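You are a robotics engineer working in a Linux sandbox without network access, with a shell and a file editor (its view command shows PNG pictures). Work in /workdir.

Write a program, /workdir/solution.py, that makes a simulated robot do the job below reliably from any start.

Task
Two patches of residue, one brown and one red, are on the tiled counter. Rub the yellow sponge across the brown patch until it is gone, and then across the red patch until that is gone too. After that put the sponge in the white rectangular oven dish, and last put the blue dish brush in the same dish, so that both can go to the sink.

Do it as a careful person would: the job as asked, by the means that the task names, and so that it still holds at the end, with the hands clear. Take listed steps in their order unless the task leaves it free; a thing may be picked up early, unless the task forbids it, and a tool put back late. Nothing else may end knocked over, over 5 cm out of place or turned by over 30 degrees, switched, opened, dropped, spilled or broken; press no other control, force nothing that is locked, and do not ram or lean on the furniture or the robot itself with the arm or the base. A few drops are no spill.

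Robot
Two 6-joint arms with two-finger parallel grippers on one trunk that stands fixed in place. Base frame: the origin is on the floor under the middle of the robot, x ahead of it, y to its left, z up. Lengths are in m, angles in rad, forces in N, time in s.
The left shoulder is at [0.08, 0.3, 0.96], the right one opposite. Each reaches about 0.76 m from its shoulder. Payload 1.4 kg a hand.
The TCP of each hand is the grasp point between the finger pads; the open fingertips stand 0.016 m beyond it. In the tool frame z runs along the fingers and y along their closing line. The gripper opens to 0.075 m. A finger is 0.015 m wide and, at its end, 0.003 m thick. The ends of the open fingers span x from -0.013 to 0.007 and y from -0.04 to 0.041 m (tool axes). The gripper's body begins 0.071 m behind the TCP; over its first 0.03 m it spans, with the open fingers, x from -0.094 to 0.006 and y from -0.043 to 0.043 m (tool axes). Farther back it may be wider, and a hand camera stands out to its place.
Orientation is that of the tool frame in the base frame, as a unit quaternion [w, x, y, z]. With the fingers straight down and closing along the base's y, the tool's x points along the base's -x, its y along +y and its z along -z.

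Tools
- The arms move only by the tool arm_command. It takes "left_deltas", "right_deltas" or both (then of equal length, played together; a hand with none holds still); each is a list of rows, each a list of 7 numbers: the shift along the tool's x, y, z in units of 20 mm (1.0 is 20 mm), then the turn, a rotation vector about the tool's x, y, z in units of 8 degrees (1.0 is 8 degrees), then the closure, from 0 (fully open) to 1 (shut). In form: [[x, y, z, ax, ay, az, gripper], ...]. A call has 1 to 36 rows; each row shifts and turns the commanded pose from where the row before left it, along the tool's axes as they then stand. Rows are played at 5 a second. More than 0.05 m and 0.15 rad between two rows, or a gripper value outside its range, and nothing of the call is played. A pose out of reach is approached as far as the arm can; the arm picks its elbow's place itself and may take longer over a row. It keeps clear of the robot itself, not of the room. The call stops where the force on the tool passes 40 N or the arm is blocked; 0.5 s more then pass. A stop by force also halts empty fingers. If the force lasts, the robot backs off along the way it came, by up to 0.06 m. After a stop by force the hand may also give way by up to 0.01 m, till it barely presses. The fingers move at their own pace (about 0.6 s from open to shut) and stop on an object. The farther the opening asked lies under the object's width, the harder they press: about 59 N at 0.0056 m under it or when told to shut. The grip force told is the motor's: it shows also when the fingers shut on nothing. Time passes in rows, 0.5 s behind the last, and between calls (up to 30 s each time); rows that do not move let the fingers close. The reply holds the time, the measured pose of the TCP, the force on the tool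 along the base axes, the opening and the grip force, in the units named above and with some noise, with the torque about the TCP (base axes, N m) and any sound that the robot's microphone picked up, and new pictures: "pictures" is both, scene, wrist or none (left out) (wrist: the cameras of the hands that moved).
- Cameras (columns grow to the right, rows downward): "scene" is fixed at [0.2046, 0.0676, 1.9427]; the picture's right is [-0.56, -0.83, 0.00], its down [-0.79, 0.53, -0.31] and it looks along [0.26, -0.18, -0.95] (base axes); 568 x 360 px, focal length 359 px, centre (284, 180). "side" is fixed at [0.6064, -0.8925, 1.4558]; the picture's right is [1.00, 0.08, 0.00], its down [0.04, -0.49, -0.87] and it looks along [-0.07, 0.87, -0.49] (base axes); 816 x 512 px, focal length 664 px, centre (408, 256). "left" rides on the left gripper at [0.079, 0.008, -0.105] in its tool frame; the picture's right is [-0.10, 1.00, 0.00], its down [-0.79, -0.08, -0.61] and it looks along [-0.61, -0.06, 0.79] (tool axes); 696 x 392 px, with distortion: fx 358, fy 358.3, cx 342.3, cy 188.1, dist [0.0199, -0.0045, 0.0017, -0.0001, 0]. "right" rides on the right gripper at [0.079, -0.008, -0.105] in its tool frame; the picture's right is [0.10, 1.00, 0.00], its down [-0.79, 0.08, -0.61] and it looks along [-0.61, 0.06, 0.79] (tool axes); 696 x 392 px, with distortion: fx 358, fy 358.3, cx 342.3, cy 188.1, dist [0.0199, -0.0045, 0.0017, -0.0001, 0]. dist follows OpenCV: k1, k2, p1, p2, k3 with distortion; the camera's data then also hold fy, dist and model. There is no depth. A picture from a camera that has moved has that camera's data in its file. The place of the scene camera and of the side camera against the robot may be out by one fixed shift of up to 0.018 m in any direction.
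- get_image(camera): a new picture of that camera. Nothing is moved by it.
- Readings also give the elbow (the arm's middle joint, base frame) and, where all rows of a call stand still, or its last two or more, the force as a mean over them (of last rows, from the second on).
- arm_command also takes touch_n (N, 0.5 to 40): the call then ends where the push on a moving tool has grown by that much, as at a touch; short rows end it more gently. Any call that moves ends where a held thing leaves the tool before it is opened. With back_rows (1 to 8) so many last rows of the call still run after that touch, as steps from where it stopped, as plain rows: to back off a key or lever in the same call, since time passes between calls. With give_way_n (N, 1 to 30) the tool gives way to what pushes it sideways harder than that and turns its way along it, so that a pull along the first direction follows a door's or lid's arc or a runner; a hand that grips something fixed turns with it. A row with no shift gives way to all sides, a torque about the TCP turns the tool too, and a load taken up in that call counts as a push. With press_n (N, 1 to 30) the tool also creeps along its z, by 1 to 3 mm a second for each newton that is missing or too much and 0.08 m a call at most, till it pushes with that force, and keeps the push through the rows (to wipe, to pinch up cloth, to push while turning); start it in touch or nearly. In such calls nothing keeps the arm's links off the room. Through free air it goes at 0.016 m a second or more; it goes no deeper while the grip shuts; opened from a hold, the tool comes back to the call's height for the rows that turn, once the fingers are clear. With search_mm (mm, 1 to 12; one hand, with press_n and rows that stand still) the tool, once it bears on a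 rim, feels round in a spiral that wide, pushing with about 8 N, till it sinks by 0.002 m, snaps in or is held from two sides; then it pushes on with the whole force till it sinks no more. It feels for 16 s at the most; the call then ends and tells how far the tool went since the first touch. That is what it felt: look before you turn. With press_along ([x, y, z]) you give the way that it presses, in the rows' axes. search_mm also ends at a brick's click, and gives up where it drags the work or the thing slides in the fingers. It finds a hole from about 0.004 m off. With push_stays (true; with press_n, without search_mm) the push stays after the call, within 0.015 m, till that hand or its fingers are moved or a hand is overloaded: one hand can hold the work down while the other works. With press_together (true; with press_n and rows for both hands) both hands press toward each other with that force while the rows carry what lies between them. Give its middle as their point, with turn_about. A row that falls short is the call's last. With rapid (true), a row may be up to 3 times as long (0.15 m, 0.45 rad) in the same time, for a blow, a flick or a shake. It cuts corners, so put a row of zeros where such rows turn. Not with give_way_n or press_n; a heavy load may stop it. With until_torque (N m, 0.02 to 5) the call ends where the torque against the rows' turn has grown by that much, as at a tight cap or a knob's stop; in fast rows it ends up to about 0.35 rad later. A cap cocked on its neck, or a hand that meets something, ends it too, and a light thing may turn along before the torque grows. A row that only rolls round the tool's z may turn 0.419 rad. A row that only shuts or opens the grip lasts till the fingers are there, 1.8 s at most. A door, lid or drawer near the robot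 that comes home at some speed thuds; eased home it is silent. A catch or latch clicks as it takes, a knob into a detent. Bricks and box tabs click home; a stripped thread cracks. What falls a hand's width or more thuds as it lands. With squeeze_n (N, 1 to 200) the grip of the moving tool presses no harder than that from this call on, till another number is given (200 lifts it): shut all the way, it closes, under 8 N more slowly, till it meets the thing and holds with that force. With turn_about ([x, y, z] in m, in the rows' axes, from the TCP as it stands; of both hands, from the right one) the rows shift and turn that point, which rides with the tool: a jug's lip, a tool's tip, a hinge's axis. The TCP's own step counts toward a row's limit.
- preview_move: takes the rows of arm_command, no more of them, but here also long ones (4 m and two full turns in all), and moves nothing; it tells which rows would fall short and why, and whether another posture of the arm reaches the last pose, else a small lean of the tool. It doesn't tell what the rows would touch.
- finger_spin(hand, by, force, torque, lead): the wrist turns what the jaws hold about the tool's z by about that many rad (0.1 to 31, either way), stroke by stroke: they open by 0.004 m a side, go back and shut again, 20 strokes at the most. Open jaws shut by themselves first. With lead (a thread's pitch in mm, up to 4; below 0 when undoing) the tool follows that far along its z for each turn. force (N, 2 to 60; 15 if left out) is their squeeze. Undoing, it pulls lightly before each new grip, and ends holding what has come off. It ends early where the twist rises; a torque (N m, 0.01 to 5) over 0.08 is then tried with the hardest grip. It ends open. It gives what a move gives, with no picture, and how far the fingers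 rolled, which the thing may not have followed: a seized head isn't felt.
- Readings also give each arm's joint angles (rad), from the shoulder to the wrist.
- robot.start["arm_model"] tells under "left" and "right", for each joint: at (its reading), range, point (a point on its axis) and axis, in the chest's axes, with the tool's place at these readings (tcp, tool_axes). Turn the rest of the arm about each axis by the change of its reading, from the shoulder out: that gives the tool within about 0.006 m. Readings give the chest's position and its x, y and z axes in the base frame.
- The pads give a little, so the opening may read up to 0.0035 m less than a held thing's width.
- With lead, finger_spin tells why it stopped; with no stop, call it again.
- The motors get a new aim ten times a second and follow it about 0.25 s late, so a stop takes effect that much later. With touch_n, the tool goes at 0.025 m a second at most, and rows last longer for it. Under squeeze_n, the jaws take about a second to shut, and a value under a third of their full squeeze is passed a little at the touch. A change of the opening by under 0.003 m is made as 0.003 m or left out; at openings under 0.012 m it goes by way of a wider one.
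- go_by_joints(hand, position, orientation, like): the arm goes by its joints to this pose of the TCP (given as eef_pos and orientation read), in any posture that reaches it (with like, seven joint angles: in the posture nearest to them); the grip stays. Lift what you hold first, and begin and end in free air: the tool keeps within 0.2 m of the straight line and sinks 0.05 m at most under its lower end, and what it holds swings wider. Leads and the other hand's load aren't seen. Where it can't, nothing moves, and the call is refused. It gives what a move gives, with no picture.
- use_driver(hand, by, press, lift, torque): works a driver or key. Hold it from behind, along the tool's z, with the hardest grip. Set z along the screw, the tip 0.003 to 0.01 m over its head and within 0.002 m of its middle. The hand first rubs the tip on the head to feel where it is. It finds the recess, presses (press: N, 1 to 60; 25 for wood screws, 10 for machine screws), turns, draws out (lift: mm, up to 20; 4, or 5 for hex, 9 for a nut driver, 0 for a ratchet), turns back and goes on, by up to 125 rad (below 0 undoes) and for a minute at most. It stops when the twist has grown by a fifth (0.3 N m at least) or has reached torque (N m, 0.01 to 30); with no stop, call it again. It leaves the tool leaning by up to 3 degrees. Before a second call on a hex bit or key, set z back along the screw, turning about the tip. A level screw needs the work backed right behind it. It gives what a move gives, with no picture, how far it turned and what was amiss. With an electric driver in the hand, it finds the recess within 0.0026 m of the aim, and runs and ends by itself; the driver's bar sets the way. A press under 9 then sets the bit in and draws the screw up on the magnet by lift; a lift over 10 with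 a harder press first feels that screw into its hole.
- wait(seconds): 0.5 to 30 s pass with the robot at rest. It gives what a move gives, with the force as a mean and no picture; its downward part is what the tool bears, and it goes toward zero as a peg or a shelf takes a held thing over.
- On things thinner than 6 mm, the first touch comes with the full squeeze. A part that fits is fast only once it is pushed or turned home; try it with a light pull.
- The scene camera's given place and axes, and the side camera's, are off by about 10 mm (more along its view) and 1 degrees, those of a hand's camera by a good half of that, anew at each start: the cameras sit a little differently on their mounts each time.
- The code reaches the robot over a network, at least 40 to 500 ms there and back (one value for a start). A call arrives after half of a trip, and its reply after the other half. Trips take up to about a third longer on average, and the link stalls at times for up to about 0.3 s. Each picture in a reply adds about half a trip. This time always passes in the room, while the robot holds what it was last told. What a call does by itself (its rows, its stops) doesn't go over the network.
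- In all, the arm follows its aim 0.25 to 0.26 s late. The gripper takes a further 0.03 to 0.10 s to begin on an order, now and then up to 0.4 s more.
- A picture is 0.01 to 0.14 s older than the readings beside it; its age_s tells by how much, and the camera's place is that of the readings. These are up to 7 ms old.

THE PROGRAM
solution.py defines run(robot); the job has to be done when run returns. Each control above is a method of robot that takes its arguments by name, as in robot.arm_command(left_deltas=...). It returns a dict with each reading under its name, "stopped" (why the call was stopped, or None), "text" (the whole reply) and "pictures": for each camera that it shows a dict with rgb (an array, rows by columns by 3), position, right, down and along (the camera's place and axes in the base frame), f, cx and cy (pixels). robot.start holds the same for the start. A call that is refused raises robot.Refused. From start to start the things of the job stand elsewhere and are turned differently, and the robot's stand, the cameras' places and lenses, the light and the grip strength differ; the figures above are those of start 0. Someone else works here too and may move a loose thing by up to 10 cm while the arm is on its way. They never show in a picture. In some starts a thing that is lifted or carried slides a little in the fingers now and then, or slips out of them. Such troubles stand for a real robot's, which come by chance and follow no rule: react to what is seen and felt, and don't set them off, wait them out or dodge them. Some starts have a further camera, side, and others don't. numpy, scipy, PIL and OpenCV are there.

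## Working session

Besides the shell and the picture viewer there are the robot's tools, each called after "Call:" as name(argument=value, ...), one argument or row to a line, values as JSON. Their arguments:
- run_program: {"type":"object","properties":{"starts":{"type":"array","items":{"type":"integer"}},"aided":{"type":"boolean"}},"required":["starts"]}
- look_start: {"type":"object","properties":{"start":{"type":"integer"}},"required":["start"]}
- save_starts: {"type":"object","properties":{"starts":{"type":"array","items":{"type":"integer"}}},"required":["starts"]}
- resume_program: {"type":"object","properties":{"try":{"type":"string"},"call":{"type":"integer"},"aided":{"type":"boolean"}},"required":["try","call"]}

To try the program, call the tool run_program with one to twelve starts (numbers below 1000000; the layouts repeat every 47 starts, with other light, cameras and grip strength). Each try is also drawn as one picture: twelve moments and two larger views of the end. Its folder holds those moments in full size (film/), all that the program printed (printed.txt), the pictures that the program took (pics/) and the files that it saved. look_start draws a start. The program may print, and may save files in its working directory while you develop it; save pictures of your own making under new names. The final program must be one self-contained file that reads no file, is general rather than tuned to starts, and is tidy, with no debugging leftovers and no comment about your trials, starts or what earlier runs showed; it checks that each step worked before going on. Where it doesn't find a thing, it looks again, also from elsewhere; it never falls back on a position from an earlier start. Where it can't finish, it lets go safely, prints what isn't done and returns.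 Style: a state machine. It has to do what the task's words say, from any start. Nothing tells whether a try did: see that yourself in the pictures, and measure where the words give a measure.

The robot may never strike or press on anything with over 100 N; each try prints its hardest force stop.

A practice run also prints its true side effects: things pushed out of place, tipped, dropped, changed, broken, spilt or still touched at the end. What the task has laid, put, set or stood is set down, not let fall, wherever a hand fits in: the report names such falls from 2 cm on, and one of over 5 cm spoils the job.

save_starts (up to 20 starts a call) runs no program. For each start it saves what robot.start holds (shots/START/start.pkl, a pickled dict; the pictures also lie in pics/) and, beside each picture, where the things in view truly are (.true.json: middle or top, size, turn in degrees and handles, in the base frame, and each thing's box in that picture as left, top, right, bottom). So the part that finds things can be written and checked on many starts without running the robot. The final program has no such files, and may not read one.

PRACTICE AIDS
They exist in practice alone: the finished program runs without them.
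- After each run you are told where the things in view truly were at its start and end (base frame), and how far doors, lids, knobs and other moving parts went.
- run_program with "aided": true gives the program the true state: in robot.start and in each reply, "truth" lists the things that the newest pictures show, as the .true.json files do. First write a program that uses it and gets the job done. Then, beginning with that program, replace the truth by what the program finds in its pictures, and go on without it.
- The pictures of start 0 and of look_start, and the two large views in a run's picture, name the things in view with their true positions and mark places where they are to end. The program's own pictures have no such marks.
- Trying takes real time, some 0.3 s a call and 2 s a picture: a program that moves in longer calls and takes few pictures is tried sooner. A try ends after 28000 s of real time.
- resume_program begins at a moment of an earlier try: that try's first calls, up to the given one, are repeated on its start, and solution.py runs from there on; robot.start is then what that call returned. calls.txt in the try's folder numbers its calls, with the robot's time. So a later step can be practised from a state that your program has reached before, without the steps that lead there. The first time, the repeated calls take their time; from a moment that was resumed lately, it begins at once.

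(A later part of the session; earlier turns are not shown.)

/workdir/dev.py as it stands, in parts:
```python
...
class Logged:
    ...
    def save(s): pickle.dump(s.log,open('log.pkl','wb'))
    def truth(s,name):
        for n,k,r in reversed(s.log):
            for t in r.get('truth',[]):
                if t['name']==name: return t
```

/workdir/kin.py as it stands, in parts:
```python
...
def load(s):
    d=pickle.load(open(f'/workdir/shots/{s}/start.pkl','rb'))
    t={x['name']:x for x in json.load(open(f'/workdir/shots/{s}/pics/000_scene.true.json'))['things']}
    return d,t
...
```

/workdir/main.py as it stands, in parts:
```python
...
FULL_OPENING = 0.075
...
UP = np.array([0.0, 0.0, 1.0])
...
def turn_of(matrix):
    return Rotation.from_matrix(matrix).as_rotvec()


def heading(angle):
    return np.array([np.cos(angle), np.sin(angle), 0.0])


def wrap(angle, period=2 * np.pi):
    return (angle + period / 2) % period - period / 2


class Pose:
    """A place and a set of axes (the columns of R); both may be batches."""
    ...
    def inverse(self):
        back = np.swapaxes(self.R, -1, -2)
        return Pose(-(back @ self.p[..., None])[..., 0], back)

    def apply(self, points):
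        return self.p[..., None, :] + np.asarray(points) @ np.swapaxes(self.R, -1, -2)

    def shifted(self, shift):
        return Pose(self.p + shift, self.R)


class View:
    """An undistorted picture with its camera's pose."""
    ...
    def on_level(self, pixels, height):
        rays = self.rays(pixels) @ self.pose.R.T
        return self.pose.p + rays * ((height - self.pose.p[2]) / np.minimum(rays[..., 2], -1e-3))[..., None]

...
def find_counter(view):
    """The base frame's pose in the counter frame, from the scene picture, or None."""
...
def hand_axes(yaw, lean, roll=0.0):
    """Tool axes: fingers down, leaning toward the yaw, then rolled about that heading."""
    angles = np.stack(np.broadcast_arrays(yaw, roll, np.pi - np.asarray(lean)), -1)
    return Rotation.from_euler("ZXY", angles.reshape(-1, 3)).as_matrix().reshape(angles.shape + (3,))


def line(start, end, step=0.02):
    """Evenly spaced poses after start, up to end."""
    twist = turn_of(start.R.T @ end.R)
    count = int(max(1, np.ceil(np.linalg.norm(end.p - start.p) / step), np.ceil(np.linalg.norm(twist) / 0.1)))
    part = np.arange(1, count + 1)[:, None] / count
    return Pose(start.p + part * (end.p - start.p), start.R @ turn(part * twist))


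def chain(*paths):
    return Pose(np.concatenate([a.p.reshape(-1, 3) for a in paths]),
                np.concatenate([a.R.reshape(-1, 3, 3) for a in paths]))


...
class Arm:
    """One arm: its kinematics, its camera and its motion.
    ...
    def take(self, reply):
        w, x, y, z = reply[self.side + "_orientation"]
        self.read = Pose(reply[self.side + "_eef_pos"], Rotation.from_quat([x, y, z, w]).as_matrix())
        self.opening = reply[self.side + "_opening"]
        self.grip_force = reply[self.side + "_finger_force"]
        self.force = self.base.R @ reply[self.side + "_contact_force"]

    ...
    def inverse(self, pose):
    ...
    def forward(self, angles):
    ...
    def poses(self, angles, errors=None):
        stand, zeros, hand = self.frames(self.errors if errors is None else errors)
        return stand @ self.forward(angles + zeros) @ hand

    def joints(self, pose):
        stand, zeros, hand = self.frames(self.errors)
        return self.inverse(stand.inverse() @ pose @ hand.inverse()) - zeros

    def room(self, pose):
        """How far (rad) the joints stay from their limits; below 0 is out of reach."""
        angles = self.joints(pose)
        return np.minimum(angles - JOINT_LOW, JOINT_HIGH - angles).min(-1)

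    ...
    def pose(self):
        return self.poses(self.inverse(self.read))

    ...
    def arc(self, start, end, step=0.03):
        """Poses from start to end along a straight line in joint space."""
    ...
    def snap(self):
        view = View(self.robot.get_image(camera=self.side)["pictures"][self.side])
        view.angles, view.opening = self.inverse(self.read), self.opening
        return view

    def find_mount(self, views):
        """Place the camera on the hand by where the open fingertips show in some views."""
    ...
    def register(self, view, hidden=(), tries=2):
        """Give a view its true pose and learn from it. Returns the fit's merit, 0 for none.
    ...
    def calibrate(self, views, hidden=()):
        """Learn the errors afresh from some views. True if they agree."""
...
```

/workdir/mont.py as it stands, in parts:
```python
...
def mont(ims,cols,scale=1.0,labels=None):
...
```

```bash
cd /workdir && cat src/c_arm.py && cat dev.py kin.py rep.py mont.py build.sh solution.py
```

```text
# --------------------------------------------------------------------------
# The arms
# --------------------------------------------------------------------------

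def hand_axes(yaw, lean, roll=0.0):
    """Tool axes: fingers down, leaning toward the yaw, then rolled about that heading."""
    angles = np.stack(np.broadcast_arrays(yaw, roll, np.pi - np.asarray(lean)), -1)
    return Rotation.from_euler("ZXY", angles.reshape(-1, 3)).as_matrix().reshape(angles.shape + (3,))


def line(start, end, step=0.02):
    """Evenly spaced poses after start, up to end."""
    twist = turn_of(start.R.T @ end.R)
    count = int(max(1, np.ceil(np.linalg.norm(end.p - start.p) / step), np.ceil(np.linalg.norm(twist) / 0.1)))
    part = np.arange(1, count + 1)[:, None] / count
    return Pose(start.p + part * (end.p - start.p), start.R @ turn(part * twist))


def chain(*paths):
    return Pose(np.concatenate([a.p.reshape(-1, 3) for a in paths]),
                np.concatenate([a.R.reshape(-1, 3, 3) for a in paths]))


def finger_points(opening):
    """Corners of the two fingers in the tool frame (2 x corners x 3)."""
    one = FINGER + [0, opening / 2, 0]
    return np.array([one * [1, -1, 1], one])


class Arm:
    """One arm: its kinematics, its camera and its motion.

    The motors' readings are off by a few degrees. The errors (stand, joint zeros,
    hand) are learnt from the grout lines that the hand's camera sees.
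    """

    def __init__(self, robot, side, base):
        self.robot, self.side, self.base = robot, side, base
        self.shoulder = np.array([0.06, 0.3 if side == "left" else -0.3, 0.96])
        self.forget()
        self.take(robot.start)
        self.aim, self.closure = self.read, 0.0
        self.stated_mount = self.read.inverse() @ View(robot.start["pictures"][side]).given
        self.mount = self.stated_mount

    def forget(self):
        self.errors, self.doubt = np.zeros(len(ERROR_SPREAD)), np.diag(ERROR_SPREAD ** 2)

    def take(self, reply):
        w, x, y, z = reply[self.side + "_orientation"]
        self.read = Pose(reply[self.side + "_eef_pos"], Rotation.from_quat([x, y, z, w]).as_matrix())
        self.opening = reply[self.side + "_opening"]
        self.grip_force = reply[self.side + "_finger_force"]
        self.force = self.base.R @ reply[self.side + "_contact_force"]

    # Kinematics as the motors know it, in the base frame.

    def inverse(self, pose):
        wrist = pose.p - pose.R @ WRIST_TO_TCP - self.shoulder
        swing = np.arctan2(wrist[..., 1], wrist[..., 0])
        local = turn(-swing.reshape(-1, 1) * UP).reshape(pose.R.shape) @ pose.R
        x, z = local[..., 0], local[..., 2]
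        lean = np.arctan2(z[..., 0], -z[..., 2])
        out = np.hypot(wrist[..., 0], wrist[..., 1]) - SHOULDER_OFFSET - WRIST_LINK * np.sin(lean)
        up = wrist[..., 2] + WRIST_LINK * np.cos(lean)
        cosine = (out ** 2 + up ** 2 - UPPER_ARM ** 2 - FOREARM ** 2) / (2 * UPPER_ARM * FOREARM)
        bend = np.arccos(np.clip(cosine, -1, 1))
        upper = np.arctan2(out, up) - np.arctan2(FOREARM * np.sin(bend), UPPER_ARM + FOREARM * np.cos(bend))
        plain = -np.stack([np.cos(lean), 0 * lean, np.sin(lean)], -1)
        roll = np.arctan2((np.cross(plain, x) * z).sum(-1), (plain * x).sum(-1))
        return np.stack([swing, upper, bend, lean + upper + bend, np.arcsin(np.clip(z[..., 1], -1, 1)), roll], -1)

    def forward(self, angles):
        swing, upper, bend, pitch, side, roll = np.moveaxis(angles, -1, 0)
        lean = pitch - upper - bend
        lengths, slopes = np.array([UPPER_ARM, FOREARM, WRIST_LINK]), np.stack([upper, upper + bend, np.pi - lean], -1)
        out = SHOULDER_OFFSET + np.sin(slopes) @ lengths
        wrist = self.shoulder + np.stack([out * np.cos(swing), out * np.sin(swing), np.cos(slopes) @ lengths], -1)
        R = hand_axes(swing, lean)
        R = R @ Rotation.from_euler("XZ", np.stack([-side, roll], -1).reshape(-1, 2)).as_matrix().reshape(R.shape)
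        return Pose(wrist + R @ WRIST_TO_TCP, R)

    # Kinematics with the errors taken out, in the counter frame.

    def frames(self, errors):
        stand = Pose(self.base.p + [errors[0], errors[1], 0], turn(errors[2] * UP) @ self.base.R)
        return stand, errors[3:9], Pose(errors[9:12], turn(errors[12:]))

    def poses(self, angles, errors=None):
        stand, zeros, hand = self.frames(self.errors if errors is None else errors)
        return stand @ self.forward(angles + zeros) @ hand

    def joints(self, pose):
        stand, zeros, hand = self.frames(self.errors)
        return self.inverse(stand.inverse() @ pose @ hand.inverse()) - zeros

    def room(self, pose):
        """How far (rad) the joints stay from their limits; below 0 is out of reach."""
        angles = self.joints(pose)
        return np.minimum(angles - JOINT_LOW, JOINT_HIGH - angles).min(-1)

    @property
    def pose(self):
        return self.poses(self.inverse(self.read))

    @property
    def foot(self):
        return self.frames(self.errors)[0].apply([self.shoulder])[0] * [1, 1, 0]

    def arc(self, start, end, step=0.03):
        """Poses from start to end along a straight line in joint space."""
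        first, last = self.joints(start), self.joints(end)
        fine = self.poses(np.linspace(first, last, 61))
        effort = np.maximum(np.linalg.norm(np.diff(fine.p, axis=0), axis=1) / step,
                            np.linalg.norm(turn_of(np.swapaxes(fine.R[:-1], 1, 2) @ fine.R[1:]), axis=1) / 0.11)
        done = np.concatenate([[0], np.cumsum(effort + 1e-9)])
        part = np.interp(np.linspace(0, done[-1], int(done[-1]) + 2)[1:], done, np.linspace(0, 1, 61))
        return self.poses(first + part[:, None] * (last - first))

    # The hand's camera.

    def snap(self):
        view = View(self.robot.get_image(camera=self.side)["pictures"][self.side])
        view.angles, view.opening = self.inverse(self.read), self.opening
        return view

    def find_mount(self, views):
        """Place the camera on the hand by where the open fingertips show in some views."""
        light = np.max([v.rgb.max(2) / np.percentile(v.rgb.max(2), 80) for v in views], 0).astype(np.float32)
        light = cv2.GaussianBlur(light, (0, 0), 0.8)
        view, seen = views[0], []
        tips = np.array([FINGERTIP * [1, side, 1] + [0, side * view.opening / 2, 0] for side in (-1, 1)])
        view.pose = self.stated_mount
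        for col, row in view.project(tips).round().astype(int):
            window = light[row - 45:row + 60, col - 50:col + 50]
            dark, bright = np.percentile(window, [4, 70])
            finger = (window < dark + 0.4 * (bright - dark)).astype(np.uint8)
            labels = cv2.connectedComponents(cv2.morphologyEx(finger, cv2.MORPH_OPEN, np.ones((3, 3))))[1]
            rows, cols = np.nonzero(labels == np.bincount(labels[-1], labels[-1] > 0).argmax())
            seen.append([cols[rows < rows.min() + 4].mean() + col - 50, rows.min() + row - 45])

        def misses(shift):
            view.pose = self.stated_mount.shifted(shift)
            return (view.project(tips) - seen).ravel()

        fit = least_squares(misses, np.zeros(3))
        if abs(fit.fun).max() > 4 or abs(fit.x).max() > 0.022:
            return False
        self.mount = self.stated_mount.shifted(fit.x)
        return True

    def register(self, view, hidden=(), tries=2):
        """Give a view its true pose and learn from it. Returns the fit's merit, 0 for none.

        hidden holds point sets whose outlines cover no tiles.
        """
        hand = self.poses(view.angles)
        view.pose, view.hand = hand @ self.mount, hand
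        view.usable[:] = True
        view.usable[-70:] = False
        for finger in finger_points(view.opening):
            view.usable &= ~view.outline(hand.apply(finger), 6)
        beside_fingers = view.usable.copy()
        for points in hidden:
            view.usable &= ~view.outline(points, 4)
        nudged = chain(*(self.poses(view.angles, self.errors + 1e-4 * e) for e in np.eye(len(self.errors))))
        slope = np.hstack([nudged.p - hand.p, turn_of(nudged.R @ hand.R.T)]).T / 1e-4
        prior = slope @ self.doubt @ slope.T + np.diag(POSE_PLAY ** 2)
        fit = fit_to_grout(view, level_grid(hand.p, 0.36, 0.0015), hand.p, prior, tries)
        view.usable = beside_fingers
        if fit is None:
            return 0.0
        change, covariance, merit = fit
        gain = self.doubt @ slope.T @ np.linalg.inv(prior)
        self.errors = self.errors + gain @ change
        self.doubt = self.doubt - gain @ (prior - covariance) @ gain.T
        view.hand = view.pose @ self.mount.inverse()
        return merit

    def calibrate(self, views, hidden=()):
        """Learn the errors afresh from some views. True if they agree."""
        outcomes = []
        for first in range(len(views)):
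            self.forget()
            merits = [self.register(view, hidden, 8) for view in views[first:] + views[:first]]
            outcomes.append((merits, self.errors, self.doubt))
        merits, self.errors, self.doubt = max(outcomes, key=lambda outcome: sum(outcome[0]))
        return sum(merit > 100 for merit in merits) >= 3
import pickle,numpy as np
np.set_printoptions(precision=4,suppress=True,linewidth=220)
class Logged:
    def __init__(s,robot):
        s.r=robot;s.start=robot.start;s.Refused=robot.Refused;s.log=[('start',{},robot.start)];s.last=robot.start
    def __getattr__(s,n):
        f=getattr(s.r,n)
        def g(**k):
            r=f(**k);s.log.append((n,k,r));s.last=r
            if r.get('stopped'): print('   [call %d stopped: %s]'%(len(s.log)-1,r['stopped']))
            for l in r['text'].split('\n'):
                if 'out of reach' in l or 'sound' in l or 'heard' in l: print('   [call %d: %s]'%(len(s.log)-1,l))
            return r
        return g
    def save(s): pickle.dump(s.log,open('log.pkl','wb'))
    def truth(s,name):
        for n,k,r in reversed(s.log):
            for t in r.get('truth',[]):
                if t['name']==name: return t
import numpy as np,pickle,json,os
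from scipy.spatial.transform import Rotation as Rot
def load(s):
    d=pickle.load(open(f'/workdir/shots/{s}/start.pkl','rb'))
    t={x['name']:x for x in json.load(open(f'/workdir/shots/{s}/pics/000_scene.true.json'))['things']}
    return d,t
STARTS=sorted(map(int,os.listdir('/workdir/shots')))
def fk(m,q):
    R=np.eye(3);p=np.zeros(3);pts=[]
    for i in range(7):
        a=np.array(m['axis'][i]);c=np.array(m['point'][i])
        pts.append(R@c+p)
        if not a.any(): continue
        Ri=Rot.from_rotvec(a/np.linalg.norm(a)*(q[i]-m['at'][i])).as_matrix()
        p=R@(c-Ri@c)+p;R=R@Ri
    return R@m['tcp']+p+[0,0,.96],R@np.array(m['tool_axes']).T,np.array(pts)+[0,0,.96]
if __name__=='__main__':
    for s in (0,1,4):
      d,t=load(s)
      for h in('left','right'):
        m=d['arm_model'][h]
        p,R,pts=fk(m,[0,0,0,np.pi/2,np.pi/2,np.pi/2,0])
        print(h,p.round(4),R.round(3).tolist(),pts.round(4).tolist())
    m=d['arm_model']['left']
    for i in (0,1,3,4,5,6):
        q=np.array([0,0,0,np.pi/2,np.pi/2,np.pi/2,0]);q[i]+=.3
        print(i,[fk(d['arm_model'][h],q)[0].round(3) for h in('left','right')])

UP,FORE,FA=0.264,np.hypot(.245,.06),np.arctan2(.06,.245)
LO=np.array([-2.583,-1.536,0.035,-1.536,0.035,-2.059]);HI=np.array([3.019,2.059,3.054,1.536,3.107,2.059])
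def ik(side,p,R):
    """returns q (left convention), extension"""
    s=1 if side=='left' else -1
    W=p-R@np.array([.044,0,.1663])
    dx=W[...,0]-.06;dy=W[...,1]-.3*s
    az=np.arctan2(dy,dx);r=np.hypot(dx,dy)-.02;h=W[...,2]-.96
    er=np.stack([np.cos(az),np.sin(az),0*az],-1);et=np.stack([-np.sin(az),np.cos(az),0*az],-1)
    z=R[...,2];zr=(z*er).sum(-1);zt=(z*et).sum(-1);zz=z[...,2]
    pitch=np.arctan2(zr,-zz);q6=np.arcsin(np.clip(zt,-1,1))
    r5=r-.074*np.sin(pitch);h5=h+.074*np.cos(pitch)
    D=np.hypot(r5,h5)
    bend=np.arccos(np.clip((D*D-UP*UP-FORE*FORE)/(2*UP*FORE),-1,1))
    q2=np.arctan2(r5,h5)-np.arctan2(FORE*np.sin(bend),UP+FORE*np.cos(bend))
    q4=bend+FA
    q5=np.pi*1.5-pitch-q2-q4
    q5=q5-np.pi/2+np.pi/2
    x0=-(er*np.cos(pitch)[...,None]+np.array([0,0,1.])*np.sin(pitch)[...,None])
    x=R[...,0]
    q7=np.arctan2((np.cross(x0,x)*z).sum(-1),(x0*x).sum(-1))
    return np.stack([-s*az,q2,q4,q5-np.pi/2+0*q5,np.pi/2+s*q6,-s*q7],-1),D
from main import *
import pickle
from mont import mont
np.set_printoptions(precision=1,suppress=True,linewidth=200)
def replay(run,verbose=False):
    L=pickle.load(open(f'runs/{run}/log.pkl','rb'))
    class Rb: start=L[0][2]
    sv=View(Rb.start['pictures']['scene']);base=find_counter(sv);out={};arms={}
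    for h in('left','right'):
        a=arms[h]=Arm(Rb,h,base);vs=[]
        for i,(n,k,r) in enumerate(L[1:]):
            if n!='get_image' and h+'_eef_pos' in r: a.take(r)
            if h in r.get('pictures',{}):
                v=View(r['pictures'][h]);v.angles=a.inverse(a.read);v.opening=a.opening;v.i=i+1;vs.append(v)
        if len(vs)<3: continue
        ok=a.find_mount(vs[:4]);ok2=a.calibrate(vs[:4])
        m=[]
        for v in vs:
            p0=a.poses(v.angles);mm=a.register(v);m.append((round(mm),round(np.linalg.norm(v.hand.p-p0.p)*1000,1)))
        if verbose: print(run,h,ok,ok2,(a.mount.p-a.stated_mount.p)*1000,a.errors[:2]*1000,np.degrees(a.errors[2:9]),' '.join('%d:%.1f'%x for x in m))
        out[h]=vs
    return L,sv,arms,out
if __name__=='__main__':
    import sys
    for r in sys.argv[1:]: replay(r,True)
import sys,cv2,numpy as np
def mont(ims,cols,scale=1.0,labels=None):
    h=max(i.shape[0] for i in ims); w=max(i.shape[1] for i in ims)
    rows=(len(ims)+cols-1)//cols
    M=np.zeros((rows*h,cols*w,3),np.uint8)
    for k,i in enumerate(ims):
        i=i.copy()
        if labels: cv2.putText(i,str(labels[k]),(5,20),0,0.7,(0,255,255),2)
        M[(k//cols)*h:(k//cols)*h+i.shape[0],(k%cols)*w:(k%cols)*w+i.shape[1]]=i
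    if scale!=1: M=cv2.resize(M,None,fx=scale,fy=scale,interpolation=cv2.INTER_AREA if scale<1 else cv2.INTER_CUBIC)
    return M
if __name__=='__main__':
    out=sys.argv[1]; cols=int(sys.argv[2]); sc=float(sys.argv[3]); fs=sys.argv[4:]
    cv2.imwrite(out,mont([cv2.imread(f) for f in fs],cols,sc,[f.replace('shots/','').replace('pics/','').replace('.png','')[-24:] for f in fs]))
cd /workdir; cat src/[0-9a-z]_*.py > main.py
import sys; sys.path.insert(0,'/workdir')
from main import *
from dev import *
def run(robot):
    robot=Logged(robot)
    try: go(robot)
    finally: robot.save()
def go(robot):
    arms={h:Arm(robot,h) for h in('left','right')}
    d=np.radians
    C={n:np.array(robot.truth(n)['centre']) for n in('sponge','oven dish','dish brush')}
    def look(a,p,yaw,lean,roll=0):
        P=Pose(p,hand_axes(d(yaw),d(lean),d(roll)))
        if a.joints(P)[1]<0.05: return
        path=a.arc(a.as_true(a.aim),P)
        a.follow(chain(path,P),pictures='wrist')
        return True
    for a in arms.values():
        P=a.pose
        if P.p[2]<0.1: a.move(Pose([P.p[0],P.p[1],.11],P.R),.03)
    rng=np.random.default_rng(1)
    for h,xr,yr in(('left',(.36,.58),(.08,.45)),('right',(.36,.58),(-.45,-.25))):
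        a=arms[h];n=0
        while n<16:
            yaw=rng.uniform(-100,100);lean=rng.uniform(-15,35);roll=rng.uniform(-25,25)
            P=Pose([rng.uniform(*xr),rng.uniform(*yr),rng.uniform(.09,.13)],hand_axes(d(yaw),d(lean),d(roll)))
            if look(a,P.p,yaw,lean,roll): n+=1
        look(a,np.array([.3,.35*a.sign,.12]),0,15)
        for o in (.06,.045,.03,0.,.075): a.grip(o,pictures='wrist')
```

View /workdir/start0/pics/000_scene.png

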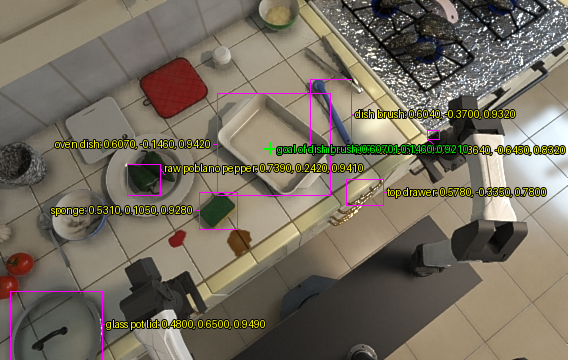

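View /workdir/start0/pics/000_side.png

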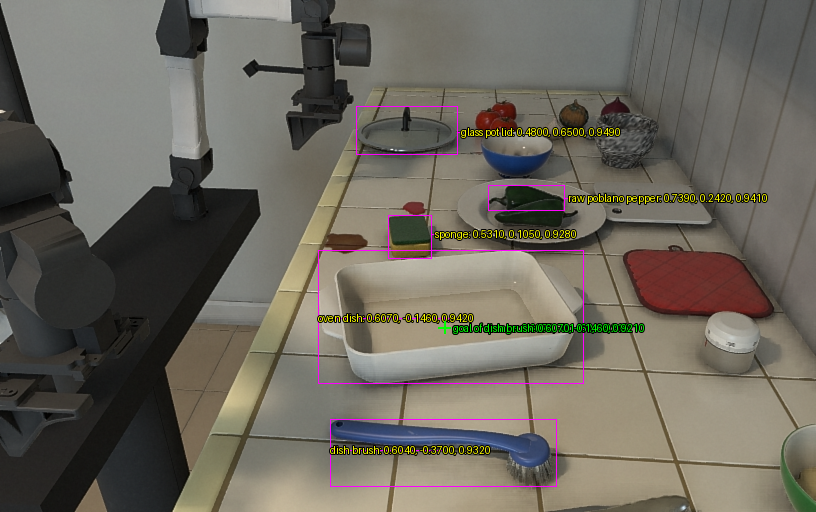

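```bash
cd /workdir && python3 -c "
from kin import *
d,t=load(0)
for k,v in t.items(): print(v)
print([k for k in d])
"; ls runs
```

```text
{'name': 'sponge', 'centre': [0.531, 0.105, 0.928], 'corners': [[0.569, 0.067, 0.929], [0.552, 0.155, 0.941], [0.493, 0.143, 0.929], [0.51, 0.055, 0.915]], 'top_z': 0.944, 'box': [199, 192, 237, 229]}
{'name': 'oven dish', 'centre': [0.607, -0.146, 0.942], 'size': [0.35, 0.22, 0.06], 'yaw': -165.0, 'tilt': 0, 'foot_top_z': [0.912, 0.972], 'handles': [[0.769, -0.104, 0.968], [0.445, -0.188, 0.968]], 'box': [217, 93, 330, 195]}
{'name': 'dish brush', 'centre': [0.604, -0.37, 0.932], 'size': [0.25, 0.05, 0.039], 'yaw': -10.0, 'tilt': 0, 'foot_top_z': [0.912, 0.951], 'handles': [[0.54, -0.359, 0.925]], 'box': [310, 79, 351, 146]}
{'name': 'left front burner knob', 'centre': [0.364, -0.645, 0.832], 'handles': [[0.354, -0.645, 0.832]], 'moves': 'turns', 'axis': [-1.0, 0.0, 0.0], 'pivot': [0.377, -0.645, 0.832], 'now': 128.0, 'shut_open': [0.0, 170.0], 'box': [427, 130, 439, 139]}
{'name': 'left rear burner knob', 'centre': [0.364, -0.755, 0.832], 'handles': [[0.354, -0.755, 0.832]], 'moves': 'turns', 'axis': [-1.0, 0.0, 0.0], 'pivot': [0.377, -0.755, 0.832], 'now': 128.0, 'shut_open': [0.0, 170.0]}
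{'name': 'glass pot lid', 'centre': [0.48, 0.65, 0.949], 'size': [0.243, 0.243, 0.073], 'yaw': -90.0, 'tilt': 0, 'foot_top_z': [0.912, 0.985], 'handles': [[0.48, 0.65, 0.976]], 'box': [10, 291, 102, 360]}
{'name': 'top drawer', 'centre': [0.578, -0.335, 0.78], 'handles': [[0.33, -0.335, 0.797]], 'moves': 'slides', 'axis': [-1.0, 0.0, 0.0], 'now': 0.0, 'shut_open': [0.0, 0.475], 'box': [346, 179, 383, 205]}
{'name': 'raw poblano pepper', 'centre': [0.739, 0.242, 0.941], 'size': [0.15, 0.062, 0.048], 'yaw': 11.0, 'tilt': 11, 'foot_top_z': [0.91, 0.973], 'box': [127, 164, 160, 195]}
['stopped', 'text', 'time_s', 'left_eef_pos', 'left_orientation', 'left_contact_force', 'left_torque', 'left_opening', 'left_finger_force', 'left_joint angles', 'left_elbow', 'right_eef_pos', 'right_orientation', 'right_contact_force', 'right_torque', 'right_opening', 'right_finger_force', 'right_joint angles', 'right_elbow', 'chest position', 'chest axes', 'pictures', 'arm_model']
004_start1
005_start0
005_start1
005_start21
005_start8
006_start0
006_start10
006_start41
```

```bash
cd /workdir && python3 - <<'E'
s=open('src/c_arm.py').read()
new='''    # Motion.

    @property
    def goal(self):
        return self.poses(self.inverse(self.aim))

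    def follow(self, path, **options):
        """Play poses of the counter frame as rows. False if the arm stopped short."""
        aims = self.forward(self.joints(chain(path)))
        for first in range(0, len(aims.p), 36):
            stops = chain(self.aim, aims[first:first + 36])
            steps = stops[:-1].inverse() @ stops[1:]
            rows = np.column_stack([steps.p / 0.02, np.degrees(turn_of(steps.R)) / 8, np.full(len(steps.p), self.closure)])
            reply = self.robot.arm_command(**{self.side + "_deltas": rows.tolist()}, **options)
            self.take(reply)
            self.aim = stops[-1]
            if reply["stopped"] or "out of reach" in reply["text"]:
                self.aim = self.read
                return False
        return True

    def move(self, pose, step=0.02, **options):
        return self.follow(line(self.goal, pose, step), **options)

    def grip(self, opening, **options):
        self.closure = float(np.clip(1 - opening / FULL_OPENING, 0, 1))
        return self.follow(chain(self.goal, self.goal), **options)

    # The hand's camera.
'''
s=s.replace('    # The hand\'s camera.\n',new)
open('src/c_arm.py','w').write(s)
E
sh build.sh
cat > solution.py <<'E'
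import sys; sys.path.insert(0,'/workdir')
from main import *
from dev import *
d=np.radians
def run(robot):
    robot=Logged(robot)
    try: go(robot)
    finally: robot.save()
def show(a,robot,tag):
    P=a.pose;t=robot.truth('sponge')
    print(tag,'t%.0f'%robot.last.get('time_s',0),'p',P.p,'aim-p',(a.goal.p-P.p)*1000,'F',a.force,'op',a.opening,a.grip_force,'sp',a.base.apply([t['centre']])[0],'%.3f'%(t['top_z']-.912))
def go(robot):
    sv=View(robot.start['pictures']['scene']);base=find_counter(sv)
    a=Arm(robot,'left',base)
    t=robot.truth('sponge');c=base.apply([t['centre']])[0];k=base.apply(t['corners'])
    e=k[1]-k[0]; yaw=np.arctan2(e[1],e[0]); print(c,np.degrees(yaw))
    vs=[]
    for p,y,l in (((0.0,.3,.12),0,12),((0.04,.2,.12),-50,18),((0.04,.36,.13),50,20),((0.08,.25,.12),-10,30)):
        P=Pose(np.array(p)+[0,base.p[1],0],hand_axes(d(y),d(l)))
        a.follow(chain(a.arc(a.goal,P),P));vs.append(a.snap())
    print(a.find_mount(vs),a.calibrate(vs))
    az=np.arctan2(*(c-a.foot)[1::-1]);yaw=az+wrap(yaw-az,np.pi)
    best=max(((a.room(Pose([c[0],c[1],.026],hand_axes(y,l)))-.1*l,y,l) for y in (yaw,yaw+np.pi) for l in d(np.arange(0,40,2.))))
    print(best)
    R=hand_axes(best[1],d(10));G=Pose([c[0],c[1],.026],R);print(a.room(G))
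    pre=G.shifted(-.08*R[:,2])
    a.follow(chain(a.arc(a.goal,pre),pre));v=a.snap();print(a.register(v))
    a.move(G.shifted(.03*UP),.012);show(a,robot,'above')
    a.move(a.goal.shifted((G.p-a.pose.p)*[1,1,0]-.03*UP),.008,pictures='both');show(a,robot,'at')
    for o in (.055,.045,.035,.025):
        a.grip(o,pictures='both');robot.get_image(camera='side');show(a,robot,'grip')
    a.move(a.goal.shifted(.04*UP),pictures='both');robot.get_image(camera='side');show(a,robot,'up')
    # brown patch
    col=sv.rgb.astype(float)+4;m=(np.log(col[...,0]/col[...,1])>.3)&(np.log(col[...,2]/col[...,1])<-.5)
    pts=sv.on_level(np.argwhere(m)[:,::-1],0);pts=pts[(abs(pts[:,0]-.04)<.06)&(abs(pts[:,1]-c[1])<.2)];b=np.median(pts,0);print('brown',b,len(pts))
    H=Pose([b[0],b[1],.06],R);print(a.room(H));a.move(H,pictures='both');show(a,robot,'over')
    a.move(H.shifted(-.028*UP),.008);show(a,robot,'down')
    along=heading(best[1])
    for n in range(3):
        g=a.goal
        path=chain(line(g,g.shifted(.03*along),.012),line(g.shifted(.03*along),g.shifted(-.03*along),.012),line(g.shifted(-.03*along),g,.012))
        a.follow(path,press_n=6,press_along=(R.T@-UP).tolist(),pictures='both');print(robot.last['text'][:1500] if n==0 else '');robot.get_image(camera='side');show(a,robot,'wiped')
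        a.aim=a.read
        a.move(a.goal.shifted([0,.1,.07]),pictures='both');robot.get_image(camera='side');show(a,robot,'away')
        a.move(H);a.move(H.shifted(-.028*UP),.008);show(a,robot,'down')
    a.move(a.goal.shifted([0,.1,.07]),pictures='both')
E
```

```text
(no output)
```

Call:
run_program(
  starts=[0],
  aided=true,
)

```text
start 0: the program ran to its end; ended at 58 s after 43 calls; force stops 0; side effects: none; picture: runs/007_start0/film.png
truly, at the start (base frame, m): sponge middle [0.531, 0.105, 0.928]; oven dish middle [0.607, -0.146, 0.942], turned -165.0 degrees; dish brush middle [0.604, -0.37, 0.932], turned -10.0 degrees; left front burner knob middle [0.364, -0.645, 0.832], turned to 128.0 degrees (shut 0.0, open 170.0); left rear burner knob middle [0.364, -0.755, 0.832], turned to 128.0 degrees (shut 0.0, open 170.0); glass pot lid middle [0.48, 0.65, 0.949], turned -90.0 degrees; top drawer middle [0.578, -0.335, 0.78], slid to 0.0 (shut 0.0, open 0.475); raw poblano pepper middle [0.739, 0.242, 0.941], turned 11.0 degrees
truly, at the end (base frame, m): sponge middle [0.531, 0.105, 0.928]; oven dish middle [0.607, -0.146, 0.942], turned -165.0 degrees; dish brush middle [0.604, -0.37, 0.932], turned -10.0 degrees; left front burner knob middle [0.364, -0.645, 0.832], turned to 128.0 degrees (shut 0.0, open 170.0); raw poblano pepper middle [0.739, 0.242, 0.941], turned 11.0 degrees; dinner plate middle [0.745, 0.215, 0.924], turned -90.0 degrees; raw poblano pepper middle [0.755, 0.189, 0.942], turned -170.0 degrees; left rear burner knob middle [0.364, -0.755, 0.832], turned to 128.0 degrees (shut 0.0, open 170.0); cereal bowl middle [0.73, 0.435, 0.946], turned -90.0 degrees; top drawer middle [0.578, -0.335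, 0.78], slid to 0.0 (shut 0.0, open 0.475)
truly, parts that move: left front burner knob turns from 0 (shut) to 170 (open) degrees: 128 at the start, 128 to 128 on the way, 128 at the end; left rear burner knob turns from 0 (shut) to 170 (open) degrees: 128 at the start, 128 to 128 on the way, 128 at the end; top drawer slides from 0 (shut) to 475 (open) mm: 0 at the start, 0 to 0 on the way, 0 at the end; kitchen scale tare button slides from 0 (shut) to 2 (open) mm: -0 at the start, -0 to -0 on the way, -0 at the end; right pan cupboard door turns from 0 (shut) to 108 (open) degrees: 0 at the start, 0 to 0 on the way, 0 at the end
 [0.1416 0.2216 0.0796] aim-p [0. 0. 0.] F [ 6.4137 -1.5441  1.1   ] op 0.025 0.0 sp [0.178  0.1851 0.016 ] 0.032
brown [0.0381 0.1625 0.    ] 421
0.21403908233863977
over t28 p [0.0256 0.1685 0.0652] aim-p [12.5572 -6.0117 -5.2125] F [ 6.0286 -3.2475  2.1   ] op 0.025 0.1 sp [0.178  0.1851 0.016 ] 0.032
down t29 p [0.0251 0.1682 0.0383] aim-p [13.0362 -5.6727 -6.2854] F [ 4.8173 -1.958   1.9   ] op 0.025 0.1 sp [0.178  0.1851 0.016 ] 0.032
time_s: 32.0
left_eef_pos: [0.3982, 0.1146, 0.9294]
left_orientation: [0.06, 0.602, 0.794, -0.067]
left_contact_force: [-4.9, 5.1, 2.2]
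left_torque: [0.01, -0.03, 0.0]
left_opening: 0.025
left_finger_force: 0.0
left_joint angles: [0.517, 0.475, 0.0, 1.415, 1.148, 1.422, -0.773]
left_elbow: [0.183, 0.23, 1.195]
right_eef_pos: [0.2365, -0.4628, 1.0342]
right_orientation: [-0.001, 0.004, 1.0, -0.004]
right_contact_force: [0.7, 0.7, 1.2]
right_torque: [0.0, 0.01, 0.02]
right_opening: 0.075
right_finger_force: 0.0
right_joint angles: [-0.632, 0.024, 0.0, 1.585, 1.531, 1.578, -0.627]
right_elbow: [0.0811, -0.3159, 1.2239]
left joints allow a turn about the tool's z of: [1.222, -2.967]
chest position: [0.0, 0.0001, 0.9601]
chest axes: [[1.0, 0.0, 0.0001], [0.0, 1.0, -0.0001], [-0.0001, 0.0001, 1.0]]
wiped t0 p [0.0188 0.1793 0.0168] aim-p [ 19.2961 -16.7523  15.166 ] F [-4.9443  5.057   2.2   ] op 0.025 0.0 sp [0.178  0.1851 0.016 ] 0.032
away t0 p [0.0245 0.267  0.0707] aim-p [-5.6561 12.3028 16.1449] F [-0.1948 -0.6017 -2.5   ] op 0.025 0.2 sp [0.178  0.1851 0.016 ] 0.032
down t38 p [0.0428 0.1491 0.0318] aim-p [-4.6649 13.3727  0.2278] F [0.6965 0.4061 2.    ] op 0.025 0.1 sp [0.178  0.1851 0.016 ] 0.032

wiped t0 p [0.0475 0.1381 0.0172] aim-p [-9.4124 24.4015 14.8369] F [-4.9242  2.7571  2.5   ] op 0.025 0.2 sp [0.178  0.1851 0.016 ] 0.032
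away t0 p [0.0434 0.2391 0.0705] aim-p [ 4.1225 -1.0323 16.641 ] F [ 1.6122 -1.386  -2.6   ] op 0.025 0.0 sp [0.178  0.1851 0.016 ] 0.032
down t47 p [0.0323 0.1695 0.0203] aim-p [ 5.7925 -7.0123 11.7492] F [ 2.0095 -1.0825  1.5   ] op 0.025 0.0 sp [0.178  0.1851 0.016 ] 0.032

wiped t0 p [0.0338 0.1634 0.0163] aim-p [ 4.3356 -0.838  15.684 ] F [-6.6338  3.8423  3.9   ] op 0.0249 0.0 sp [0.178  0.1851 0.016 ] 0.032
away t0 p [0.0315 0.263  0.066 ] aim-p [ 2.3138  0.3861 20.3055] F [ 0.8218 -2.4929 -1.2   ] op 0.025 0.1 sp [0.178  0.1851 0.016 ] 0.032
down t56 p [0.0376 0.1673 0.0176] aim-p [ 0.5679 -4.774  14.4113] F [ 3.5112 -1.2694  3.1   ] op 0.025 0.0 sp [0.178  0.1851 0.016 ] 0.032
```

```bash
cd /workdir && head -20 runs/007_start0/printed.txt; cat runs/007_start0/calls.txt | cut -c1-150 | head -30
```

```text
[0.178  0.1851 0.016 ] 101.43381678575572
True True
(np.float64(0.26220964052498974), np.float64(-1.371238577813664), np.float64(0.6632251157578453))
-0.27714736688027897
   [call 9: left hand out of reach, approached as far as the arm can: row 9 (row 9: joint 4 at its end (1 is at the shoulder); short by 0.006 m and 0.052 rad)]
283.54596061308627
   [call 11: left hand out of reach, approached as far as the arm can: row 2 (row 2: joint 4 at its end (1 is at the shoulder); short by 0.01 m and 0.035 rad)]
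above t17 p [0.1305 0.234  0.091 ] aim-p [0. 0. 0.] F [2.3982 0.2209 1.6   ] op 0.075 0.1 sp [0.178  0.1851 0.016 ] 0.032
   [call 12: left hand out of reach, approached as far as the arm can: row 3 (row 3: joint 4 at its end (1 is at the shoulder); short by 0.008 m and 0.0 rad)]
at t18 p [0.1435 0.2228 0.0835] aim-p [0. 0. 0.] F [-5.9198  2.2484 -3.1   ] op 0.075 0.1 sp [0.178  0.1851 0.016 ] 0.032
grip t0 p [0.1411 0.2225 0.0798] aim-p [2.4056 0.3596 3.6933] F [ 2.3017 -0.1799  1.    ] op 0.055 0.0 sp [0.178  0.1851 0.016 ] 0.032
grip t0 p [0.1473 0.2202 0.0845] aim-p [-3.802   2.6239 -0.9774] F [-7.4207  2.3353 -4.6   ] op 0.045 0.0 sp [0.178  0.1851 0.016 ] 0.032
grip t0 p [0.1445 0.2211 0.0774] aim-p [-0.9805  1.6895  6.0549] F [ 2.7025 -0.2764  0.1   ] op 0.0349 0.1 sp [0.178  0.1851 0.016 ] 0.032
grip t0 p [0.1434 0.2218 0.076 ] aim-p [0.1293 1.0777 7.5   ] F [ 0.8973  0.3078 -1.1   ] op 0.025 0.0 sp [0.178  0.1851 0.016 ] 0.032
   [call 21: left hand out of reach, approached as far as the arm can: row 1 (row 1: joint 4 at its end (1 is at the shoulder); short by 0.01 m and 0.0 rad)]
up t0 p [0.1416 0.2216 0.0796] aim-p [0. 0. 0.] F [ 6.4137 -1.5441  1.1   ] op 0.025 0.0 sp [0.178  0.1851 0.016 ] 0.032
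brown [0.0381 0.1625 0.    ] 421
0.21403908233863977
over t28 p [0.0256 0.1685 0.0652] aim-p [12.5572 -6.0117 -5.2125] F [ 6.0286 -3.2475  2.1   ] op 0.025 0.1 sp [0.178  0.1851 0.016 ] 0.032
down t29 p [0.0251 0.1682 0.0383] aim-p [13.0362 -5.6727 -6.2854] F [ 4.8173 -1.958   1.9   ] op 0.025 0.1 sp [0.178  0.1851 0.016 ] 0.032
1 1.5 s arm_command
2 1.6 s get_image
3 4.2 s arm_command
4 4.3 s get_image
5 8.4 s arm_command
6 8.6 s get_image
7 11.5 s arm_command
8 11.6 s get_image
9 15.3 s arm_command
10 15.5 s get_image
11 16.7 s arm_command
12 18.0 s arm_command
13 19.4 s arm_command
14 19.7 s get_image
15 21.0 s arm_command
16 21.3 s get_image
17 22.4 s arm_command
18 22.7 s get_image
19 24.0 s arm_command
20 24.3 s get_image
21 25.2 s arm_command
22 25.5 s get_image
23 27.6 s arm_command
24 29.2 s arm_command
25 32.0 s arm_command
26 32.3 s get_image
27 34.4 s arm_command
28 34.7 s get_image
29 36.8 s arm_command
30 38.3 s arm_command
```

View /workdir/runs/007_start0/film.png

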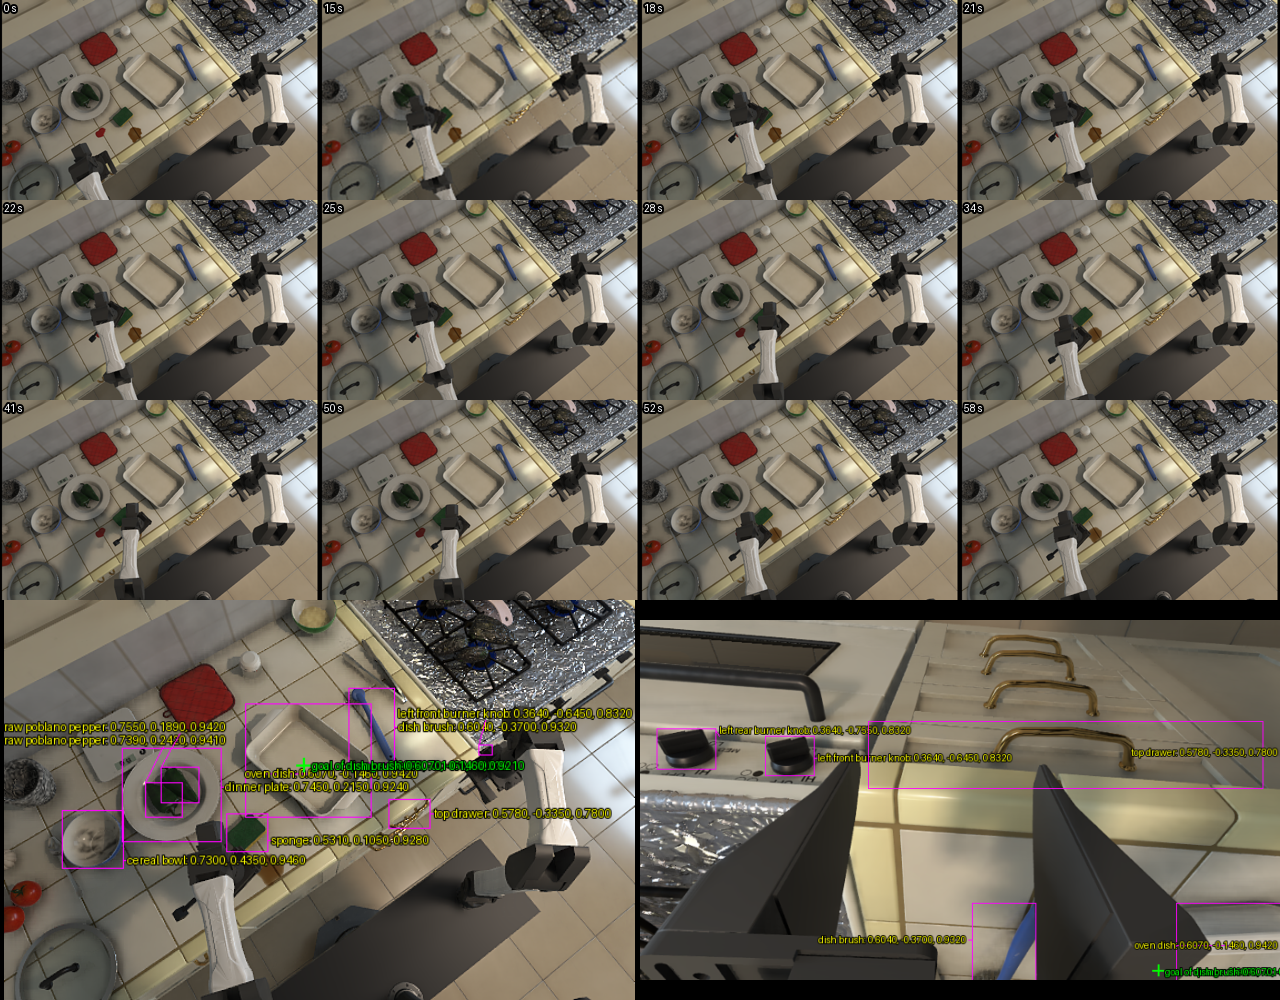

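```bash
cd /workdir && sed -i 's/R=hand_axes(best\[1\],d(10))/R=hand_axes(best[1],d(30))/; s/print(robot.last\[.text.\]\[:1500\] if n==0 else ..);//' solution.py && sed -i 's/robot.last.get(.time_s.,0)/0/' solution.py
```

```text
(no output)
```

Call:
run_program(
  starts=[0],
  aided=true,
)

```text
start 0: the program ran to its end; ended at 61 s after 43 calls; force stops 0; side effects: none; picture: runs/008_start0/film.png
truly, at the start (base frame, m): sponge middle [0.531, 0.105, 0.928]; oven dish middle [0.607, -0.146, 0.942], turned -165.0 degrees; dish brush middle [0.604, -0.37, 0.932], turned -10.0 degrees; left front burner knob middle [0.364, -0.645, 0.832], turned to 128.0 degrees (shut 0.0, open 170.0); left rear burner knob middle [0.364, -0.755, 0.832], turned to 128.0 degrees (shut 0.0, open 170.0); glass pot lid middle [0.48, 0.65, 0.949], turned -90.0 degrees; top drawer middle [0.578, -0.335, 0.78], slid to 0.0 (shut 0.0, open 0.475); raw poblano pepper middle [0.739, 0.242, 0.941], turned 11.0 degrees
truly, at the end (base frame, m): sponge middle [0.554, 0.107, 0.928]; oven dish middle [0.607, -0.146, 0.942], turned -165.0 degrees; dish brush middle [0.604, -0.37, 0.932], turned -10.0 degrees; left front burner knob middle [0.364, -0.645, 0.832], turned to 128.0 degrees (shut 0.0, open 170.0); raw poblano pepper middle [0.739, 0.242, 0.941], turned 11.0 degrees; dinner plate middle [0.745, 0.215, 0.924], turned -90.0 degrees; raw poblano pepper middle [0.755, 0.189, 0.942], turned -170.0 degrees; left rear burner knob middle [0.364, -0.755, 0.832], turned to 128.0 degrees (shut 0.0, open 170.0); cereal bowl middle [0.73, 0.435, 0.946], turned -90.0 degrees; top drawer middle [0.578, -0.335, 0.78], slid to 0.0 (shut 0.0, open 0.475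)
truly, parts that move: left front burner knob turns from 0 (shut) to 170 (open) degrees: 128 at the start, 128 to 128 on the way, 128 at the end; left rear burner knob turns from 0 (shut) to 170 (open) degrees: 128 at the start, 128 to 128 on the way, 128 at the end; top drawer slides from 0 (shut) to 475 (open) mm: 0 at the start, 0 to 0 on the way, 0 at the end; kitchen scale tare button slides from 0 (shut) to 2 (open) mm: -0 at the start, -0 to -0 on the way, -0 at the end; right pan cupboard door turns from 0 (shut) to 108 (open) degrees: 0 at the start, 0 to 0 on the way, 0 at the end
0.1875 0.0321] aim-p [-0.6964 -1.8049 -9.96  ] F [10.8057 -0.6057  7.1   ] op 0.075 0.0 sp [0.178  0.1851 0.016 ] 0.032
grip t0 p [0.1678 0.1845 0.0349] aim-p [  1.667    1.1232 -12.7445] F [10.1005 -0.0119  8.    ] op 0.055 0.7 sp [0.179  0.1851 0.016 ] 0.032
grip t0 p [0.164  0.1838 0.035 ] aim-p [  5.4917   1.8079 -12.7866] F [ 4.3007 -0.0625  6.1   ] op 0.0451 0.9 sp [0.179  0.1851 0.016 ] 0.033
grip t0 p [0.1633 0.1836 0.0363] aim-p [  6.1736   2.0958 -14.0818] F [-1.0069  0.7912  4.1   ] op 0.0349 0.9 sp [0.181  0.1851 0.016 ] 0.034
grip t0 p [0.1631 0.1831 0.0362] aim-p [  6.3593   2.5976 -14.0651] F [2.7929 0.8244 6.    ] op 0.0255 4.1 sp [0.181  0.1851 0.016 ] 0.035
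   [call 21 stopped: stopped in row 2 (left hand): the held thing left the tool; the commanded pose is now the measured one]
up t0 p [0.1842 0.1818 0.0688] aim-p [0. 0. 0.] F [-0.1982 -0.2017  0.5   ] op 0.0249 0.2 sp [0.2009 0.1873 0.016 ] 0.032
brown [0.0381 0.1625 0.    ] 421
0.5510082264914224
over t0 p [0.035  0.1625 0.0564] aim-p [ 3.1473 -0.0145  3.5508] F [ 6.7032 -0.3415  1.6   ] op 0.0249 0.0 sp [0.2009 0.1873 0.016 ] 0.032
down t0 p [0.034  0.164  0.0305] aim-p [ 4.1356 -1.4486  1.4586] F [-0.3965 -0.4035  0.2   ] op 0.0249 0.0 sp [0.2009 0.1873 0.016 ] 0.032
wiped t0 p [0.0348 0.1684 0.0164] aim-p [ 3.3639 -5.9224 15.5772] F [-6.1443  5.0466  4.8   ] op 0.0249 0.0 sp [0.2009 0.1873 0.016 ] 0.032
away t0 p [0.0349 0.2625 0.0655] aim-p [-0.1792  5.9871 20.8871] F [-3.499  -0.1305 -4.4   ] op 0.0249 0.0 sp [0.2009 0.1873 0.016 ] 0.032
down t0 p [0.038  0.1558 0.0231] aim-p [0.156  6.765  8.8929] F [0.1852 1.7017 3.    ] op 0.0249 0.1 sp [0.2009 0.1873 0.016 ] 0.032
wiped t0 p [0.0397 0.1537 0.0162] aim-p [-1.6279  8.785  15.7572] F [-5.1373  4.2553  5.9   ] op 0.0249 0.2 sp [0.2009 0.1873 0.016 ] 0.032
away t0 p [0.0387 0.251  0.0639] aim-p [ 1.085   2.6937 22.387 ] F [-3.2008  0.0721 -3.1   ] op 0.0249 0.0 sp [0.2009 0.1873 0.016 ] 0.032
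down t0 p [0.0342 0.1625 0.0177] aim-p [ 3.8746  0.0179 14.2849] F [0.793 0.807 1.9  ] op 0.0249 0.5 sp [0.2009 0.1873 0.016 ] 0.032
wiped t0 p [0.0363 0.1605 0.016 ] aim-p [ 1.7905  2.0421 16.0499] F [-6.7364  4.1414  5.9   ] op 0.0248 0.0 sp [0.2009 0.1873 0.016 ] 0.032
away t0 p [0.0337 0.2592 0.0612] aim-p [ 2.6754  1.2434 24.7777] F [-0.393  -0.8035 -2.1   ] op 0.0249 0.1 sp [0.2009 0.1873 0.016 ] 0.032
down t0 p [0.0359 0.1641 0.0174] aim-p [ 2.2051 -1.549  14.6478] F [1.4956 0.5131 4.    ] op 0.0248 0.0 sp [0.2009 0.1873 0.016 ] 0.032
```

```bash
cd /workdir && head -9 runs/008_start0/printed.txt; ls runs/008_start0/pics | grep png | tr '\n' ' '; cd runs/008_start0/pics; python3 - <<'E'
import sys;sys.path.insert(0,'/workdir')
from mont import *
import glob
fs=sorted(glob.glob('*left.png'))[5:12]
ims=[cv2.imread(f) for f in fs]
sd=sorted(glob.glob('*side.png'))[1:6]
ims+= [cv2.resize(cv2.imread(f)[140:336,230:578],(696,392)) for f in sd]
cv2.imwrite('/workdir/v/a.png',mont(ims,3,.66,fs+sd))
E
```

```text
[0.178  0.1851 0.016 ] 101.43381678575572
True True
(np.float64(0.26028779603406405), np.float64(-1.3712385778136638), np.float64(0.6632251157578453))
0.056405068294298144
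381.4735594557007
above t0 p [0.1795 0.1863 0.0586] aim-p [-8.4816  0.5715 -6.4119] F [ 1.4061 -0.6878  0.3   ] op 0.075 0.0 sp [0.178  0.1851 0.016 ] 0.032
at t0 p [0.1702 0.1875 0.0321] aim-p [-0.6964 -1.8049 -9.96  ] F [10.8057 -0.6057  7.1   ] op 0.075 0.0 sp [0.178  0.1851 0.016 ] 0.032
grip t0 p [0.1678 0.1845 0.0349] aim-p [  1.667    1.1232 -12.7445] F [10.1005 -0.0119  8.    ] op 0.055 0.7 sp [0.179  0.1851 0.016 ] 0.032
grip t0 p [0.164  0.1838 0.035 ] aim-p [  5.4917   1.8079 -12.7866] F [ 4.3007 -0.0625  6.1   ] op 0.0451 0.9 sp [0.179  0.1851 0.016 ] 0.033
000_left.png 000_right.png 000_scene.png 000_side.png 002_left.png 004_left.png 007_left.png 009_left.png 012_left.png 014_left.png 014_scene.png 015_left.png 015_scene.png 016_side.png 017_left.png 017_scene.png 018_side.png 019_left.png 019_scene.png 020_side.png 021_left.png 021_scene.png 022_side.png 023_left.png 023_scene.png 024_side.png 025_left.png 025_scene.png 027_left.png 027_scene.png 028_side.png 029_left.png 029_scene.png 030_side.png 033_left.png 033_scene.png 034_side.png 035_left.png 035_scene.png 036_side.png 039_left.png 039_scene.png 040_side.png 041_left.png 041_scene.png 042_side.png 045_left.png 045_scene.png 
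```

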